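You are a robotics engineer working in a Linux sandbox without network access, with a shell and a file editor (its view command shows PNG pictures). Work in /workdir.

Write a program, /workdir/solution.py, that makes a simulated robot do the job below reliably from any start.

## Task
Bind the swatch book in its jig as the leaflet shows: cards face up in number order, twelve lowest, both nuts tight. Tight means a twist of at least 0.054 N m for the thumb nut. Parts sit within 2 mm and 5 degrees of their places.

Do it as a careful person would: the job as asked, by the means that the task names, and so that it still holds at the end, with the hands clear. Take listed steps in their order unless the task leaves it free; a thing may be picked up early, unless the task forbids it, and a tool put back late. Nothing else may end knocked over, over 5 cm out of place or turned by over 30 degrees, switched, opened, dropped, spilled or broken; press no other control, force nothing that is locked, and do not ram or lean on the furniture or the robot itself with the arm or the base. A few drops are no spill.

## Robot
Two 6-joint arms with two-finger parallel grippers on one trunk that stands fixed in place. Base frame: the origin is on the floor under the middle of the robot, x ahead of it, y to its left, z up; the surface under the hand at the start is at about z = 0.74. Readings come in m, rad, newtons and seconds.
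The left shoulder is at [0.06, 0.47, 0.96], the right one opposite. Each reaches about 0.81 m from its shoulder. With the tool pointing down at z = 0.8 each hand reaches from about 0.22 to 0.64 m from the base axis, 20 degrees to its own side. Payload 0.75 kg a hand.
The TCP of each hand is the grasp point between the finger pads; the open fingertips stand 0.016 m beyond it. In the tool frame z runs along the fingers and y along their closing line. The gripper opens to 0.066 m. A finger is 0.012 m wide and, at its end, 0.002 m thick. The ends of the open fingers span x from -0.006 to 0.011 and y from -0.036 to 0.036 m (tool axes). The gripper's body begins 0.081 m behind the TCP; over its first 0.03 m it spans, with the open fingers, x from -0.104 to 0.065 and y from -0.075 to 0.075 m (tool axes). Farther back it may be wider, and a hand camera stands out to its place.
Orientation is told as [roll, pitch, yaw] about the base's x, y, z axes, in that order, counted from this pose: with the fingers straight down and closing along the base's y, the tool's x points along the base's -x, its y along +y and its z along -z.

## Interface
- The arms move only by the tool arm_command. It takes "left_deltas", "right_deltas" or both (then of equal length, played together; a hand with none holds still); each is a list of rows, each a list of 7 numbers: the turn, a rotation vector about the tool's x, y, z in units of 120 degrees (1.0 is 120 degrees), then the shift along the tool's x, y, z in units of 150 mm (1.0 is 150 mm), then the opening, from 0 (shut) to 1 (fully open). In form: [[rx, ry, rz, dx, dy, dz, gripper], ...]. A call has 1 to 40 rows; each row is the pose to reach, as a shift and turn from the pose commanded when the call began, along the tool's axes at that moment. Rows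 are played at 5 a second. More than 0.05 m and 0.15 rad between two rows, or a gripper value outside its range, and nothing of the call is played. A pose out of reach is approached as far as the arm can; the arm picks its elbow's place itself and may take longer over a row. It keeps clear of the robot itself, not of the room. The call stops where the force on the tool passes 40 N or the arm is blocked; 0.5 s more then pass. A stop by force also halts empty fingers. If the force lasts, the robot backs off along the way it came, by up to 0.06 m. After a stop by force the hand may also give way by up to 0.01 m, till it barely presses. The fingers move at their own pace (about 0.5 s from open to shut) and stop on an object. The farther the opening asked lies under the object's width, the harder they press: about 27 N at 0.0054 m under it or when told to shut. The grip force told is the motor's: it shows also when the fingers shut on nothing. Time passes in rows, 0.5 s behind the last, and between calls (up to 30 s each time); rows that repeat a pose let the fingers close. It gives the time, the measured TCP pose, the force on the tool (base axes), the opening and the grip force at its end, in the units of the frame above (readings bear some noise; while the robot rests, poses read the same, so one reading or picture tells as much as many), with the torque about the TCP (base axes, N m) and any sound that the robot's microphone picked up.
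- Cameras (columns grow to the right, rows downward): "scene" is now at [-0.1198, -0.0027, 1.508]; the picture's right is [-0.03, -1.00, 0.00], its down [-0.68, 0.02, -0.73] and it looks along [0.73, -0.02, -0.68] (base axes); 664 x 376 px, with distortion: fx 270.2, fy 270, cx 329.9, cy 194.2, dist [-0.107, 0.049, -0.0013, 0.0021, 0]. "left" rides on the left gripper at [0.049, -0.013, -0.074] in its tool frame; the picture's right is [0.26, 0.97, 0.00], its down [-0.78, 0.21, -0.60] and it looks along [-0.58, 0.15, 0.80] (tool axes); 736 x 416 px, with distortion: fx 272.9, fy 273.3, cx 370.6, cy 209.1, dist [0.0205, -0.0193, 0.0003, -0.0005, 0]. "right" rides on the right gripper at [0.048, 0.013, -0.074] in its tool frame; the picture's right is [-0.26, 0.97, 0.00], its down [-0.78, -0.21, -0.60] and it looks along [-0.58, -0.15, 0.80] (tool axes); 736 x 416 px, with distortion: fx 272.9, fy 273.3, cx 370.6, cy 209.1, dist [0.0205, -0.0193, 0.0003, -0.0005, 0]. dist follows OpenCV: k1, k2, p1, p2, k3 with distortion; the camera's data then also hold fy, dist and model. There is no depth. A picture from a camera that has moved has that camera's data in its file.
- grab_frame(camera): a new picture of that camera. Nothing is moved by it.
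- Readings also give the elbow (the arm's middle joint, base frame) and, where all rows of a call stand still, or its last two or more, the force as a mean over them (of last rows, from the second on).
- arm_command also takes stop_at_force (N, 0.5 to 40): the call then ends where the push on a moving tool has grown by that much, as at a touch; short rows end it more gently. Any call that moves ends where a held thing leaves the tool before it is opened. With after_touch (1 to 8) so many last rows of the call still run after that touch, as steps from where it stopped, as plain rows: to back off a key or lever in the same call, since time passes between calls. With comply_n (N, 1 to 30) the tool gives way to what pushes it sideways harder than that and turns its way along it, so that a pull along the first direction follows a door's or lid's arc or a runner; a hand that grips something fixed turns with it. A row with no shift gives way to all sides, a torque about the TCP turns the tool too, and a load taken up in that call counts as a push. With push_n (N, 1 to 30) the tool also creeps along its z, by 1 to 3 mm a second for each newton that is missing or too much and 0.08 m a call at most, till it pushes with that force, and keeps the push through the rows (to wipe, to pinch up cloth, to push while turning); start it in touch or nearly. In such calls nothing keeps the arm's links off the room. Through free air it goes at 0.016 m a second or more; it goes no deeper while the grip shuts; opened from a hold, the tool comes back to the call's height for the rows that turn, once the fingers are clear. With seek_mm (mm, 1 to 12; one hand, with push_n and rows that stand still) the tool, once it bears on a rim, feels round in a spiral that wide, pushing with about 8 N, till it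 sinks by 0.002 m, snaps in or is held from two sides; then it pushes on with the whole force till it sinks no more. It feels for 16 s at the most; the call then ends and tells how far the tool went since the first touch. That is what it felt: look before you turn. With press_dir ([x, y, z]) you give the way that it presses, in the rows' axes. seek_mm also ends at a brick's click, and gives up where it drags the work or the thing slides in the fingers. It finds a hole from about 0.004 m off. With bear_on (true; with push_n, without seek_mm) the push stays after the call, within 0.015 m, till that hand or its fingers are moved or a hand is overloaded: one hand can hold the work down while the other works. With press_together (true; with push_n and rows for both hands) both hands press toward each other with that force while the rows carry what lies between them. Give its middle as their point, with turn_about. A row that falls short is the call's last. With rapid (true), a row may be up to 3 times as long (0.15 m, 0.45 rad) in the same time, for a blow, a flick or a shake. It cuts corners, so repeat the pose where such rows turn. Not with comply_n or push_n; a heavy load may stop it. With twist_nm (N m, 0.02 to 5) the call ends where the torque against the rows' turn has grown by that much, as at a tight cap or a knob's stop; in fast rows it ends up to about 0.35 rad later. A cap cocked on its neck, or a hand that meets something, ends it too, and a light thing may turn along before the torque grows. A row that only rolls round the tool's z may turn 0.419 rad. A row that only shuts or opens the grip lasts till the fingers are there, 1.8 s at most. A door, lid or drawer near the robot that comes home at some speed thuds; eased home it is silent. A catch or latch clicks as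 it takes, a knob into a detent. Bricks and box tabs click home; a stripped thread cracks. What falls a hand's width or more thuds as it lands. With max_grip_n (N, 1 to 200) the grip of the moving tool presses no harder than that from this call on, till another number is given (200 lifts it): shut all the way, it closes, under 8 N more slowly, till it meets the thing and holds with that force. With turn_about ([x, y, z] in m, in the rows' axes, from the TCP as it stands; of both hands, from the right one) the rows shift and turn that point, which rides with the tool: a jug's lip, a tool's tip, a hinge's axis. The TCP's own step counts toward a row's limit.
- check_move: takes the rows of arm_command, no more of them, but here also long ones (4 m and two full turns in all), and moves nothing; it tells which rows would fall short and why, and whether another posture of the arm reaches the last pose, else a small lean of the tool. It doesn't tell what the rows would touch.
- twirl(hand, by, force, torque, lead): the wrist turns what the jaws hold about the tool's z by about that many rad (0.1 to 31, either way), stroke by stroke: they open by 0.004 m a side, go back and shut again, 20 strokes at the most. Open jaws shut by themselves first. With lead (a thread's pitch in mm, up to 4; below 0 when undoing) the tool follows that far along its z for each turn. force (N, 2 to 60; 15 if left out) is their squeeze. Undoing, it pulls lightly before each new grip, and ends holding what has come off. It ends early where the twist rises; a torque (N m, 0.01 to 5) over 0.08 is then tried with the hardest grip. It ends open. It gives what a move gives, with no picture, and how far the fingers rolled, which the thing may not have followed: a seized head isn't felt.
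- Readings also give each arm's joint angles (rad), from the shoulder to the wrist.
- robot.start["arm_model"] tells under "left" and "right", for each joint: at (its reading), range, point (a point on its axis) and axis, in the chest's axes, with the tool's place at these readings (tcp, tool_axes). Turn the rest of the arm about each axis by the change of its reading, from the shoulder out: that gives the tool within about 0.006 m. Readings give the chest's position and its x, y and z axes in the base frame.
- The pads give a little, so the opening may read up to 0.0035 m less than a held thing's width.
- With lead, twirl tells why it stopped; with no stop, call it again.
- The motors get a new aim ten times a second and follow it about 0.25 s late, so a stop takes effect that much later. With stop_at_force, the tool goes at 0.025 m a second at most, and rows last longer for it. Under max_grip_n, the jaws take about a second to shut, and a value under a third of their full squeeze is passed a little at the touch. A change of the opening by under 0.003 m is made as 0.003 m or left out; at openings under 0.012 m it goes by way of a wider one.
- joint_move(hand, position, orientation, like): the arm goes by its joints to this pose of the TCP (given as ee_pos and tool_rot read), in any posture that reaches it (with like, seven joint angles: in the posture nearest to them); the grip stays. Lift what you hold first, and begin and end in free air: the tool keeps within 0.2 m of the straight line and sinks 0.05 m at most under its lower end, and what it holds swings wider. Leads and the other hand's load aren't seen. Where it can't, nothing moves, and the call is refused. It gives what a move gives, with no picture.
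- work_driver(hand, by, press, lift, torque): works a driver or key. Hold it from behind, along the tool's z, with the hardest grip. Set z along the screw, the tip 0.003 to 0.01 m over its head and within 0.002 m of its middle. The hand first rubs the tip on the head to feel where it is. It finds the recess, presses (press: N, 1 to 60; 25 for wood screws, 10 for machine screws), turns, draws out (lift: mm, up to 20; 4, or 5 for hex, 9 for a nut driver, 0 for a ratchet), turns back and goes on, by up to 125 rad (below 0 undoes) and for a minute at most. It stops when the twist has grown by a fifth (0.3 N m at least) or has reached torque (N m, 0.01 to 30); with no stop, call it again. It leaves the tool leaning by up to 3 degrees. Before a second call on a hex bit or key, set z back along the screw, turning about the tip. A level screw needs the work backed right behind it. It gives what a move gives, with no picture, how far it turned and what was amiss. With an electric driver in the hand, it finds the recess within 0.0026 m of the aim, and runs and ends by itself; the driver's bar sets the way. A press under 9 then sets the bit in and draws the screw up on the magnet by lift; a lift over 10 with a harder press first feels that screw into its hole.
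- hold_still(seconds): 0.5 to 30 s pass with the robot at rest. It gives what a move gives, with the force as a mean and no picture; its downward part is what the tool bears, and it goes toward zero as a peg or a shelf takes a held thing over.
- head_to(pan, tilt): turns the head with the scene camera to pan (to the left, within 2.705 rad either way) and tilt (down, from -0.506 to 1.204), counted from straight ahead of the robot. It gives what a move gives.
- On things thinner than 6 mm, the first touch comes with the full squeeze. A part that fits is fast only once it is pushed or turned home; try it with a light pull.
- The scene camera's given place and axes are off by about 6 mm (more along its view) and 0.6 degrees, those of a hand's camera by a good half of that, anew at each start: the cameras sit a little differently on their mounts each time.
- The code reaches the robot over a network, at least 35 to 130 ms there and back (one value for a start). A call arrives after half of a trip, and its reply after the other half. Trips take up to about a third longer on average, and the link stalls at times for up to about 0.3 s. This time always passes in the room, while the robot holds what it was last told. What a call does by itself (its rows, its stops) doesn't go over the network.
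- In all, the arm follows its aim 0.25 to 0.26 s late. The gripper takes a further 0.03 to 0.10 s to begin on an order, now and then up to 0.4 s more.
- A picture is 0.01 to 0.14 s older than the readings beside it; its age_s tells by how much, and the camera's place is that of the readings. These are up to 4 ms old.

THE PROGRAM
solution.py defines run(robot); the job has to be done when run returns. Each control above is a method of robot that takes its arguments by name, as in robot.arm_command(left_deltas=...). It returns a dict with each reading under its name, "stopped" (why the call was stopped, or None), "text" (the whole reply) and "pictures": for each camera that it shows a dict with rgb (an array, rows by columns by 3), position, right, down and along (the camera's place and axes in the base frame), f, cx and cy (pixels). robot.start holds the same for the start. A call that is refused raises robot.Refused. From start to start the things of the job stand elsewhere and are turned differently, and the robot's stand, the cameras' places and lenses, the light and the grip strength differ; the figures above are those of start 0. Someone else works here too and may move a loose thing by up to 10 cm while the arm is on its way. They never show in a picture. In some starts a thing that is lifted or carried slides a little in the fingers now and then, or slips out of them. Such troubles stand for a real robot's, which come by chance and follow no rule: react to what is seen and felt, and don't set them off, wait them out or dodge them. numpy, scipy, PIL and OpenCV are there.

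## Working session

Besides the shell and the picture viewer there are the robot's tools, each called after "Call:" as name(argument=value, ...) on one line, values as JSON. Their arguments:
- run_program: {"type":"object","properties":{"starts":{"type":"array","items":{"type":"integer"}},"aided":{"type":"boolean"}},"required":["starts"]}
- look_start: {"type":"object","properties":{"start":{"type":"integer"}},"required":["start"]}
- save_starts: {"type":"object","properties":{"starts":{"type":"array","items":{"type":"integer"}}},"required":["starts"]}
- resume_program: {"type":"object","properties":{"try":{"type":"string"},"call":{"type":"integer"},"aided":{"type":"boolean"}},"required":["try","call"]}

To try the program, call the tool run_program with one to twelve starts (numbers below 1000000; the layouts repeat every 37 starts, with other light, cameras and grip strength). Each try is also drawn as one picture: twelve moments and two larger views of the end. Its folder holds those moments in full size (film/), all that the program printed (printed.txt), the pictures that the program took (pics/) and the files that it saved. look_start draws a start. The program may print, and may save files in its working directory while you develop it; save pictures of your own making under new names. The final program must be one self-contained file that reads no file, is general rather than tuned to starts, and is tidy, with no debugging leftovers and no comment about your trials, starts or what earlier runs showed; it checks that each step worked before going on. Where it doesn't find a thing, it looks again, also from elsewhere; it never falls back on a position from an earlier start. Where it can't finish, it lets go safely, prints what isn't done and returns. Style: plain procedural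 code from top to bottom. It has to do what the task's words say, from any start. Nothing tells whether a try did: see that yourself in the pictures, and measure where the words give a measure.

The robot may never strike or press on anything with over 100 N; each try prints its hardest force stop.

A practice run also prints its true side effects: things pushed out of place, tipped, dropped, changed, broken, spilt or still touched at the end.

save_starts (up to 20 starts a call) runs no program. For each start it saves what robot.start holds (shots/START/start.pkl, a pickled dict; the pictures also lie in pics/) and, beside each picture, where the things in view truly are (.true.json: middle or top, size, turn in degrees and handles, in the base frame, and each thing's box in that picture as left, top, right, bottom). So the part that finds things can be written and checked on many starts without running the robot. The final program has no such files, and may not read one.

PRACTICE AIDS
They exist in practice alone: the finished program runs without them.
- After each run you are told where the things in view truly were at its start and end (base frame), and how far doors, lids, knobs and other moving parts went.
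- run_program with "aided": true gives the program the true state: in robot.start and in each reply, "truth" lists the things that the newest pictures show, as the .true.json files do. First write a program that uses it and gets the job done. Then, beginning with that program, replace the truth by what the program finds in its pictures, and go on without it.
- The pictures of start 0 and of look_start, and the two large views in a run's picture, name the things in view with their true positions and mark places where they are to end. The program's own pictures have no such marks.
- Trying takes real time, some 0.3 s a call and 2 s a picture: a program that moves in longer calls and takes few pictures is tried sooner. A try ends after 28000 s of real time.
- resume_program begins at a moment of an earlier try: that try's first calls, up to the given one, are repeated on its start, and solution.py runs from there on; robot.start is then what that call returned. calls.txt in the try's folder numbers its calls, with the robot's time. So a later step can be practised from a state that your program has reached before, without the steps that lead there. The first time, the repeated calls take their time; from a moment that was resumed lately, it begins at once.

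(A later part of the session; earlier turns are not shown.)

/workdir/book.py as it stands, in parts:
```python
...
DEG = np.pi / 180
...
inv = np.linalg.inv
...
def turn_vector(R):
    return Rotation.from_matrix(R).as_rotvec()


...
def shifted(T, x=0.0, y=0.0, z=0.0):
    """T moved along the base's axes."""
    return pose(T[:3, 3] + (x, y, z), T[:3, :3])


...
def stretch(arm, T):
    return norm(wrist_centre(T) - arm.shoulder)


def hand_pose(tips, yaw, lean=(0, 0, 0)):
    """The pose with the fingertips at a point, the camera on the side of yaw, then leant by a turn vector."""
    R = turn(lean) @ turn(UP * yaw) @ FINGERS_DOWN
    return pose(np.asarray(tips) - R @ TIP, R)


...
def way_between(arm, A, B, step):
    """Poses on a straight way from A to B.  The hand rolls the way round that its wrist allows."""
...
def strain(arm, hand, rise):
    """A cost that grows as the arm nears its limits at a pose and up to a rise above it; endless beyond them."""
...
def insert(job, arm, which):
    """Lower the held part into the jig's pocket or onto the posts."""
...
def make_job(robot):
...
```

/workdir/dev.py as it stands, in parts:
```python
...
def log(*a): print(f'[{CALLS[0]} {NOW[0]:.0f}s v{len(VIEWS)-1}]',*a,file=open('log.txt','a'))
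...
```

View /workdir/pics/m.png

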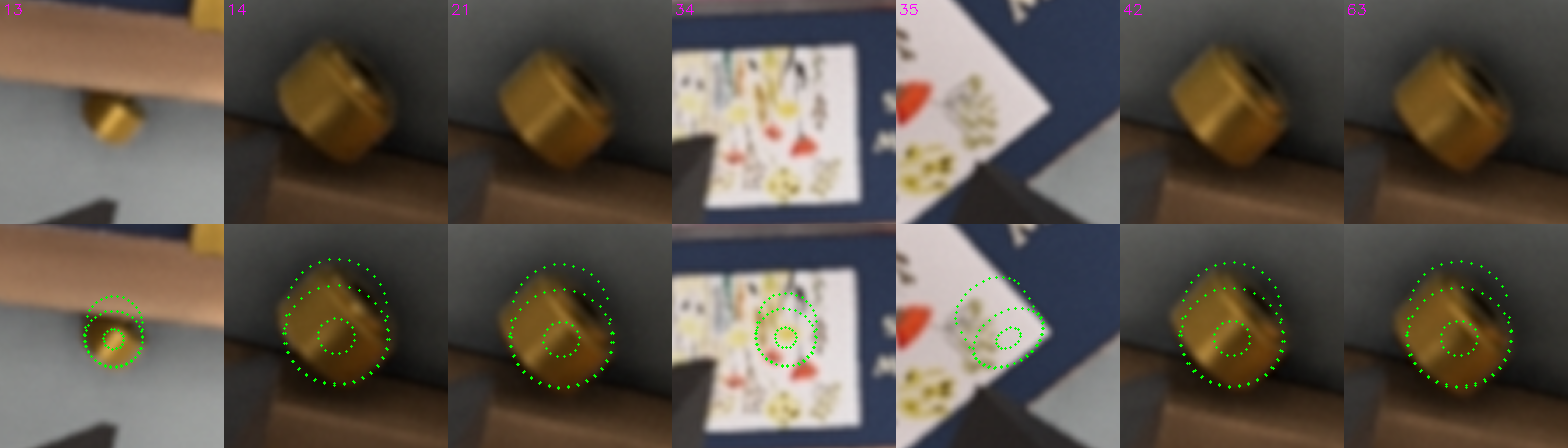

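```bash
cd /workdir; cat dry2.py ed.py; (python dry.py $(seq 0 18) > /tmp/d1.txt &  python dry.py $(seq 19 36) > /tmp/d2.txt; wait); cat /tmp/d1.txt /tmp/d2.txt | cut -c1-150
```

```text
from dry import *
from dev import desc
for s in map(int,sys.argv[1:]):
    job=true_job(s,np.random.default_rng(s));EV.clear();p=None
    try:
        persist(job,job.jig,book.draw_jig,attempts=2)
        for p in job.parts: persist(job,p,book.fit_part,p,attempts=2)
    except Trouble as e:
        t=next(t for t in job.things if str(e).endswith(t.name));o=grasps(job,t)
        st=[strain(g.arm,t.T@g.hand,HOVER) for g in o];ok=[g for g in o if weigh_pickup(job,t,g)<np.inf]
        print(s,t.name,desc(t.T),'opts',len(o),'reach',np.isfinite(st).sum(),'room',len(ok),[(g.arm.side[0],round(np.degrees(tilt_of(g.hand))),g.firm) for g in ok[:3]],'jig',desc(job.jig.T),'boards',[np.round(b.T[:2,3],3).tolist() for b in job.boards])
        print('   near:',[(x.name,np.round((x.T-t.T)[:3,3]*1e3).tolist()) for x in job.parts if x is not t and norm((x.T-t.T)[:2,3])<.075])
def sub(f,a,b,n=1):
    f=f if '.' in f else next(__import__('glob').iglob(f'/workdir/src/{f}_*.py'))
    s=open(f).read();assert a in s,(f,a[:70]);open(f,'w').write(s.replace(a,b) if n==0 else s.replace(a,b,n))
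0 4s ~spiR >jigR-75 bacR(4) ~firR 4L(3) froR spiR firR ~secR secR >>jigR79
1 8s >jigL-80 ~bacR bacR(5) ~spiR 2R(3) froR(4) ~spiR(5) spiL firL ~secR secL >>jigL84
2 9s >jigL-45 ~bacR bacR(3) ~secR ~spiR froR(5) spiR(8) ~firR firL ~secR secL >>jigL49
3 6s ~spiR >jigR-55 bacR ~firR froR spiR firR ~secR secL(3) >>jigR59
4 7s ~bacR bacR(4) froR spiR(6) ~firR firL ~secR secL
5 7s >jigL-45 ~bacR bacR(3) froR(3) spiR(7) ~firR firL ~secR secL >>jigL49
6 4s >jigL-80 bacR(5) ~secR ~firR 2R(3) froR(4) spiL(8) ~firR firL ~secR secL >>jigL84
7 8s >jigR-105 ~bacR bacR froR spiR firR ~secR secL(3) >>jigR109
8 4s ~spiR ~firR >jigR-100 bacR froR spiR firR secR >>jigR104
9 5s ~firR bacR(5) ~secR froR spiR(5) ~firR firL ~secR secL
10 17s >jigL(4)-95 ~bacR(4) bacR(3) 4L(3) >rigR-50 froR(4) FAIL there is no way to take the spine bar
11 7s >jigL-80 ~bacR(3) bacR(5) 2R(3) froR(3) ~spiR(5) spiL ~firR firL secL >>jigL84
12 13s ~firR >jigR-125 FAIL there is no way to take the back cover
13 6s >jigR-105 ~bacR bacR froR spiR firR ~secR secL(3) >>jigR109
14 16s >jigR-125 ~bacR(4) bacR >lefL-20 ~secR FAIL there is no way to take the card 4
15 3s >jigR-55 bacR froR spiR firR ~secR secL(3) >>jigR59
16 10s >jigL(4)-95 ~bacR(4) bacR(3) ~firR 4L(3) >rigR-30 froR(4) spiR(9) ~firR firL ~secR(4) secL >>jigL99 >rigR30
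17 11s bacR 9R(5) ~firR FAIL there is no way to take the card 3
18 6s >jigL-45 bacR(3) ~spiR ~firR froR ~firR spiR(7) ~firL firL ~secR secL >>jigL49
19 14s bacR ~spiR FAIL there is no way to take the card 9
20 6s >jigL-30 ~bacR bacR(5) 2R(3) froR(3) spiL ~firR firL ~secR secL >>jigL34
21 13s >jigL(4)-95 FAIL there is no way to take the back cover
22 8s >jigR-25 ~bacR bacR ~spiR ~firR froR spiR firR secR >>jigR29
23 5s ~spiR >jigR-105 bacR 4L(4) froR spiR firR ~secR secL(3) >>jigR109
24 4s bacR(4) ~firR froR spiR(7) ~firR firL ~secR secL
25 9s >jigL(4)-95 ~bacR(4) bacR(3) >lefL-20 ~spiR >rigR-50 froR(4) spiR(7) ~firR firL ~secR secL >>jigL99 >lefL20 >rigR50
26 7s >jigL-45 bacR(3) ~spiR ~secR froR ~secR spiR(7) ~firL firL ~secL secL >>jigL49
27 2s >jigL-30 bacR(7) 2R(3) froR(3) spiL ~firR firL ~secR(4) secL >>jigL34
28 4s bacR(4) froR spiL ~firR firL ~secR secL
29 6s >jigR-155 bacR(5) >lefL-30 >rigR-20 froR(4) spiR(4) firR ~secR secL(3) >>jigR159 >lefL30 >rigR20
30 4s bacR(4) froR spiL ~firR firL ~secR secL
31 9s >jigR-155 ~bacR(7) bacR >lefL-20 froR(5) spiR(5) ~firR firR ~secR secL(3) >>jigR159 >lefL20
32 17s >jigR-155 ~bacR(7) bacR >lefL-20 ~spiR ~secR FAIL there is no way to take the card 4
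33 5s >jigR-25 bacR ~spiR ~secR ~firR froR spiR firR secR >>jigR29
34 8s >jigL-80 bacR(5) ~spiR 2R(3) froR(3) ~spiR(5) spiL ~firR firL ~secR(4) secL >>jigL84
35 6s >jigR-155 ~bacR(5) bacR >lefL-30 4L(5) >rigR-20 froR(4) spiR FAIL there is no way to take the first nut
36 11s >jigL-80 ~secR ~bacR bacR(5) 2R(3) froR(4) FAIL there is no way to take the spine bar
```

```bash
cd /workdir; cat > solution.py <<'E'
import sys,os
sys.path.insert(0,'/workdir')
from dev import *
def run(robot):
    job=make_job(robot);arm=job.arms[0]
    def ok(T):
        way=way_between(arm,arm.T,shifted(T,z=.1),.2)[::3]+[shifted(T,z=.1),T]
        rows=[[*map(float,np.r_[turn_vector(S[:3,:3])/(120*DEG),S[:3,3]/.15]),1.0] for S in [inv(arm.aim)@W for W in way]]
        r=robot.check_move(left_deltas=rows);return r['text'],len(rows)
    for y in(0.13,0.28,0.43,0.56):
        for yaw in(90,270):
            for x in(.25,.23,.21,.19):
                t,n=ok(hand_pose((x,y,.75),yaw*DEG));log(y,yaw,x,n,t[:260].replace('\n',' '))
    for lean in(30,40,48):
        for r in(.69,.70,.71,.72,.73,.74,.75):
            T=hand_pose((.06+r,.47,.745),np.pi,(0,-lean*DEG,0));t,n=ok(T);log('far',lean,r,f'{stretch(arm,T):.3f} {strain(arm,T,0):.1f}',n,t[:200].replace('\n',' '))
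    print(arm.limits/DEG)
E
python - <<'E'
import json
for s in (17,19):
  tr={}
  for c in('left','right','scene'): tr.update({t['name']:t for t in json.load(open(f'shots/{s}/pics/000_{c}.true.json'))['things']})
  print(s,[(n.split()[0],t['centre'][:2]) for n,t in tr.items() if t['centre'][0]<.27 or 'swatch' not in n])
E
```

```text
17 [('binding', [0.385, 0.01]), ('back', [0.536, -0.329]), ('orange', [0.23, 0.362]), ('sap', [0.243, 0.212]), ('front', [0.494, -0.194]), ('spine', [0.492, -0.059])]
19 [('binding', [0.385, -0.09]), ('back', [0.521, -0.433]), ('orange', [0.236, 0.249]), ('sap', [0.234, 0.099]), ('front', [0.491, -0.302]), ('spine', [0.41, -0.249])]
```

Call:
run_program(starts=[17], aided=true)

```text
start 17: the program ran to its end; ended at 7 s after 53 calls; force stops 0; side effects: none; picture: runs/028_start17/film.png
truly, at the start (base frame, m): binding jig middle [0.385, 0.01, 0.757], turned -90.0 degrees; back cover middle [0.536, -0.329, 0.776], turned -80.0 degrees; lemon yellow swatch card middle [0.406, 0.227, 0.755], turned -85.0 degrees; ochre swatch card middle [0.33, -0.189, 0.755], turned -92.0 degrees; orange swatch card middle [0.23, 0.362, 0.755], turned -85.0 degrees; scarlet swatch card middle [0.488, 0.234, 0.755], turned -85.0 degrees; rose swatch card middle [0.408, -0.341, 0.755], turned -92.0 degrees; violet swatch card middle [0.312, 0.369, 0.755], turned -85.0 degrees; ultramarine swatch card middle [0.326, -0.339, 0.755], turned -92.0 degrees; turquoise swatch card middle [0.393, 0.376, 0.755], turned -85.0 degrees; sap green swatch card middle [0.243, 0.212, 0.755], turned -85.0 degrees; burnt sienna swatch card middle [0.412, -0.191, 0.755], turned -92.0 degrees; slate grey swatch card middle [0.475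, 0.383, 0.755], turned -85.0 degrees; lamp black swatch card middle [0.325, 0.22, 0.755], turned -85.0 degrees; front cover middle [0.494, -0.194, 0.755], turned -92.0 degrees; spine bar middle [0.492, -0.059, 0.742], turned 98.0 degrees
truly, at the end (base frame, m): binding jig middle [0.385, 0.01, 0.757], turned -90.0 degrees; back cover middle [0.536, -0.329, 0.776], turned -80.0 degrees; lemon yellow swatch card middle [0.406, 0.227, 0.755], turned -85.0 degrees; ochre swatch card middle [0.33, -0.189, 0.755], turned -92.0 degrees; orange swatch card middle [0.23, 0.362, 0.755], turned -85.0 degrees; scarlet swatch card middle [0.488, 0.234, 0.755], turned -85.0 degrees; rose swatch card middle [0.408, -0.341, 0.755], turned -92.0 degrees; violet swatch card middle [0.312, 0.369, 0.755], turned -85.0 degrees; ultramarine swatch card middle [0.326, -0.339, 0.755], turned -92.0 degrees; turquoise swatch card middle [0.393, 0.376, 0.755], turned -85.0 degrees; sap green swatch card middle [0.243, 0.212, 0.755], turned -85.0 degrees; burnt sienna swatch card middle [0.412, -0.191, 0.755], turned -92.0 degrees; slate grey swatch card middle [0.475, 0.383, 0.755], turned -85.0 degrees; lamp black swatch card middle [0.325, 0.22, 0.755], turned -85.0 degrees; front cover middle [0.494, -0.194, 0.755], turned -92.0 degrees; spine bar middle [0.492, -0.059, 0.742], turned 98.0 degrees
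[[-175.  175.]
 [-104.   70.]
 [   2.  178.]
 [-175.  175.]
 [-105.  126.]
 [-175.  175.]]
```

```bash
cd /workdir; cat runs/028_start17/log.txt | cut -c12-230
```

```text
0.13 90 0.25 8 every row is in reach
0.13 90 0.23 8 left hand would fall short: row 8 (row 8: the arm would meet the robot's body; short by 0.028 m and 0.0 rad; no clear posture reaches the last pose from here; it does with the tool turned by [0.0, 0.262, 
0.13 90 0.21 8 left hand would fall short: row 8 (row 8: the arm would meet the robot's body; short by 0.071 m and 0.0 rad; no clear posture reaches the last pose from here)
0.13 90 0.19 8 left hand would fall short: row 8 (row 8: the arm would meet the robot's body; short by 0.081 m and 0.0 rad; no clear posture reaches the last pose from here)
0.13 270 0.25 8 every row is in reach
0.13 270 0.23 8 left hand would fall short: row 8 (row 8: the arm would meet the robot's body; short by 0.027 m and 0.0 rad; no clear posture reaches the last pose from here; it does with the tool turned by [-0.192, 0.1
0.13 270 0.21 8 left hand would fall short: row 8 (row 8: the arm would meet the robot's body; short by 0.069 m and 0.0 rad; no clear posture reaches the last pose from here)
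0.13 270 0.19 8 left hand would fall short: row 8 (row 8: the arm would meet the robot's body; short by 0.081 m and 0.0 rad; no clear posture reaches the last pose from here)
0.28 90 0.25 8 every row is in reach
0.28 90 0.23 8 left hand would fall short: row 8 (row 8: the arm would meet the robot's body; short by 0.029 m and 0.0 rad; no clear posture reaches the last pose from here; it does with the tool turned by [0.0, 0.262, 
0.28 90 0.21 8 left hand would fall short: row 8 (row 8: the arm would meet the robot's body; short by 0.073 m and 0.0 rad; no clear posture reaches the last pose from here)
0.28 90 0.19 8 left hand would fall short: row 8 (row 8: the arm would meet the robot's body; short by 0.084 m and 0.0 rad; no clear posture reaches the last pose from here)
0.28 270 0.25 8 every row is in reach
0.28 270 0.23 8 left hand would fall short: row 8 (row 8: the arm would meet the robot's body; short by 0.029 m and 0.0 rad; no clear posture reaches the last pose from here; it does with the tool turned by [-0.192, 0.1
0.28 270 0.21 8 left hand would fall short: row 8 (row 8: the arm would meet the robot's body; short by 0.072 m and 0.0 rad; no clear posture reaches the last pose from here)
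0.28 270 0.19 8 left hand would fall short: row 8 (row 8: the arm would meet the robot's body; short by 0.084 m and 0.0 rad; no clear posture reaches the last pose from here)
0.43 90 0.25 8 every row is in reach
0.43 90 0.23 8 left hand would fall short: row 8 (row 8: the arm would meet the robot's body; short by 0.05 m and 0.0 rad; no clear posture reaches the last pose from here; it does with the tool turned by [0.0, 0.262, 0
0.43 90 0.21 8 left hand would fall short: row 8 (row 8: the arm would meet the robot's body; short by 0.098 m and 0.0 rad; no clear posture reaches the last pose from here)
0.43 90 0.19 8 left hand would fall short: row 7, 8 (row 7: the arm would meet the robot's body; short by 0.022 m and 0.105 rad; no clear posture reaches the last pose from here)
0.43 270 0.25 8 every row is in reach
0.43 270 0.23 8 left hand would fall short: row 8 (row 8: the arm would meet the robot's body; short by 0.053 m and 0.0 rad; no clear posture reaches the last pose from here; it does with the tool turned by [-0.192, 0.1
0.43 270 0.21 8 left hand would fall short: row 8 (row 8: the arm would meet the robot's body; short by 0.098 m and 0.0 rad; no clear posture reaches the last pose from here)
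0.43 270 0.19 8 left hand would fall short: row 7, 8 (row 7: the arm would meet the robot's body; short by 0.023 m and 0.122 rad; no clear posture reaches the last pose from here)
0.56 90 0.25 8 every row is in reach
0.56 90 0.23 8 left hand would fall short: row 8 (row 8: the arm would meet the robot's body; short by 0.033 m and 0.0 rad; no clear posture reaches the last pose from here; it does with the tool turned by [0.0, 0.262, 
0.56 90 0.21 8 left hand would fall short: row 8 (row 8: the arm would meet the robot's body; short by 0.079 m and 0.0 rad; no clear posture reaches the last pose from here)
0.56 90 0.19 8 left hand would fall short: row 7, 8 (row 7: the arm would meet the robot's body; short by 0.04 m and 0.14 rad; no clear posture reaches the last pose from here)
0.56 270 0.25 8 every row is in reach
0.56 270 0.23 8 left hand would fall short: row 8 (row 8: the arm would meet the robot's body; short by 0.033 m and 0.0 rad; no clear posture reaches the last pose from here; it does with the tool turned by [-0.192, 0.1
0.56 270 0.21 8 left hand would fall short: row 8 (row 8: the arm would meet the robot's body; short by 0.077 m and 0.0 rad; no clear posture reaches the last pose from here; it does with the tool turned by [0.0, 0.524,
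0.56 270 0.19 8 left hand would fall short: row 7, 8 (row 7: the arm would meet the robot's body; short by 0.034 m and 0.122 rad; no clear posture reaches the last pose from here)
far 30 0.69 0.586 1.6 5 every row is in reach
far 30 0.7 0.596 inf 5 every row is in reach
far 30 0.71 0.606 inf 5 left hand would fall short: row 3, 4, 5 (row 3: joint 2 at its end (1 is at the shoulder); short by 0.01 m and 0.0 rad; no clear posture reaches the last pose from here; it does with the tool tur
far 30 0.72 0.616 inf 5 left hand would fall short: row 3, 4, 5 (row 3: joint 2 at its end (1 is at the shoulder); short by 0.027 m and 0.017 rad; no clear posture reaches the last pose from here; it does with the tool 
far 30 0.73 0.626 inf 5 left hand would fall short: row 3, 4, 5 (row 3: joint 2 at its end (1 is at the shoulder); short by 0.045 m and 0.052 rad; no clear posture reaches the last pose from here)
far 30 0.74 0.636 inf 5 left hand would fall short: row 3, 4, 5 (row 3: joint 2 at its end (1 is at the shoulder); short by 0.062 m and 0.07 rad; no clear posture reaches the last pose from here)
far 30 0.75 0.646 inf 5 left hand would fall short: row 3, 4, 5 (row 3: joint 2 at its end (1 is at the shoulder); short by 0.078 m and 0.087 rad; no clear posture reaches the last pose from here)
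far 40 0.69 0.556 0.8 5 every row is in reach
far 40 0.7 0.566 0.6 5 every row is in reach
far 40 0.71 0.576 1.0 5 every row is in reach
far 40 0.72 0.586 inf 5 every row is in reach
far 40 0.73 0.596 inf 5 left hand would fall short: row 5 (row 5: joint 2 at its end (1 is at the shoulder); short by 0.023 m and 0.0 rad; no clear posture reaches the last pose from here; it does with the tool turned b
far 40 0.74 0.606 inf 5 left hand would fall short: row 4, 5 (row 4: joint 2 at its end (1 is at the shoulder); short by 0.005 m and 0.0 rad; no clear posture reaches the last pose from here)
far 40 0.75 0.616 inf 5 left hand would fall short: row 4, 5 (row 4: joint 2 at its end (1 is at the shoulder); short by 0.023 m and 0.035 rad; no clear posture reaches the last pose from here)
far 48 0.69 0.537 inf 6 every row is in reach
far 48 0.7 0.547 inf 6 every row is in reach
far 48 0.71 0.556 inf 6 every row is in reach
far 48 0.72 0.566 1.6 6 every row is in reach
far 48 0.73 0.576 inf 6 every row is in reach
far 48 0.74 0.586 inf 6 every row is in reach
far 48 0.75 0.596 inf 6 left hand would fall short: row 6 (row 6: joint 2 at its end (1 is at the shoulder); short by 0.026 m and 0.0 rad; no clear posture reaches the last pose from here)
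```

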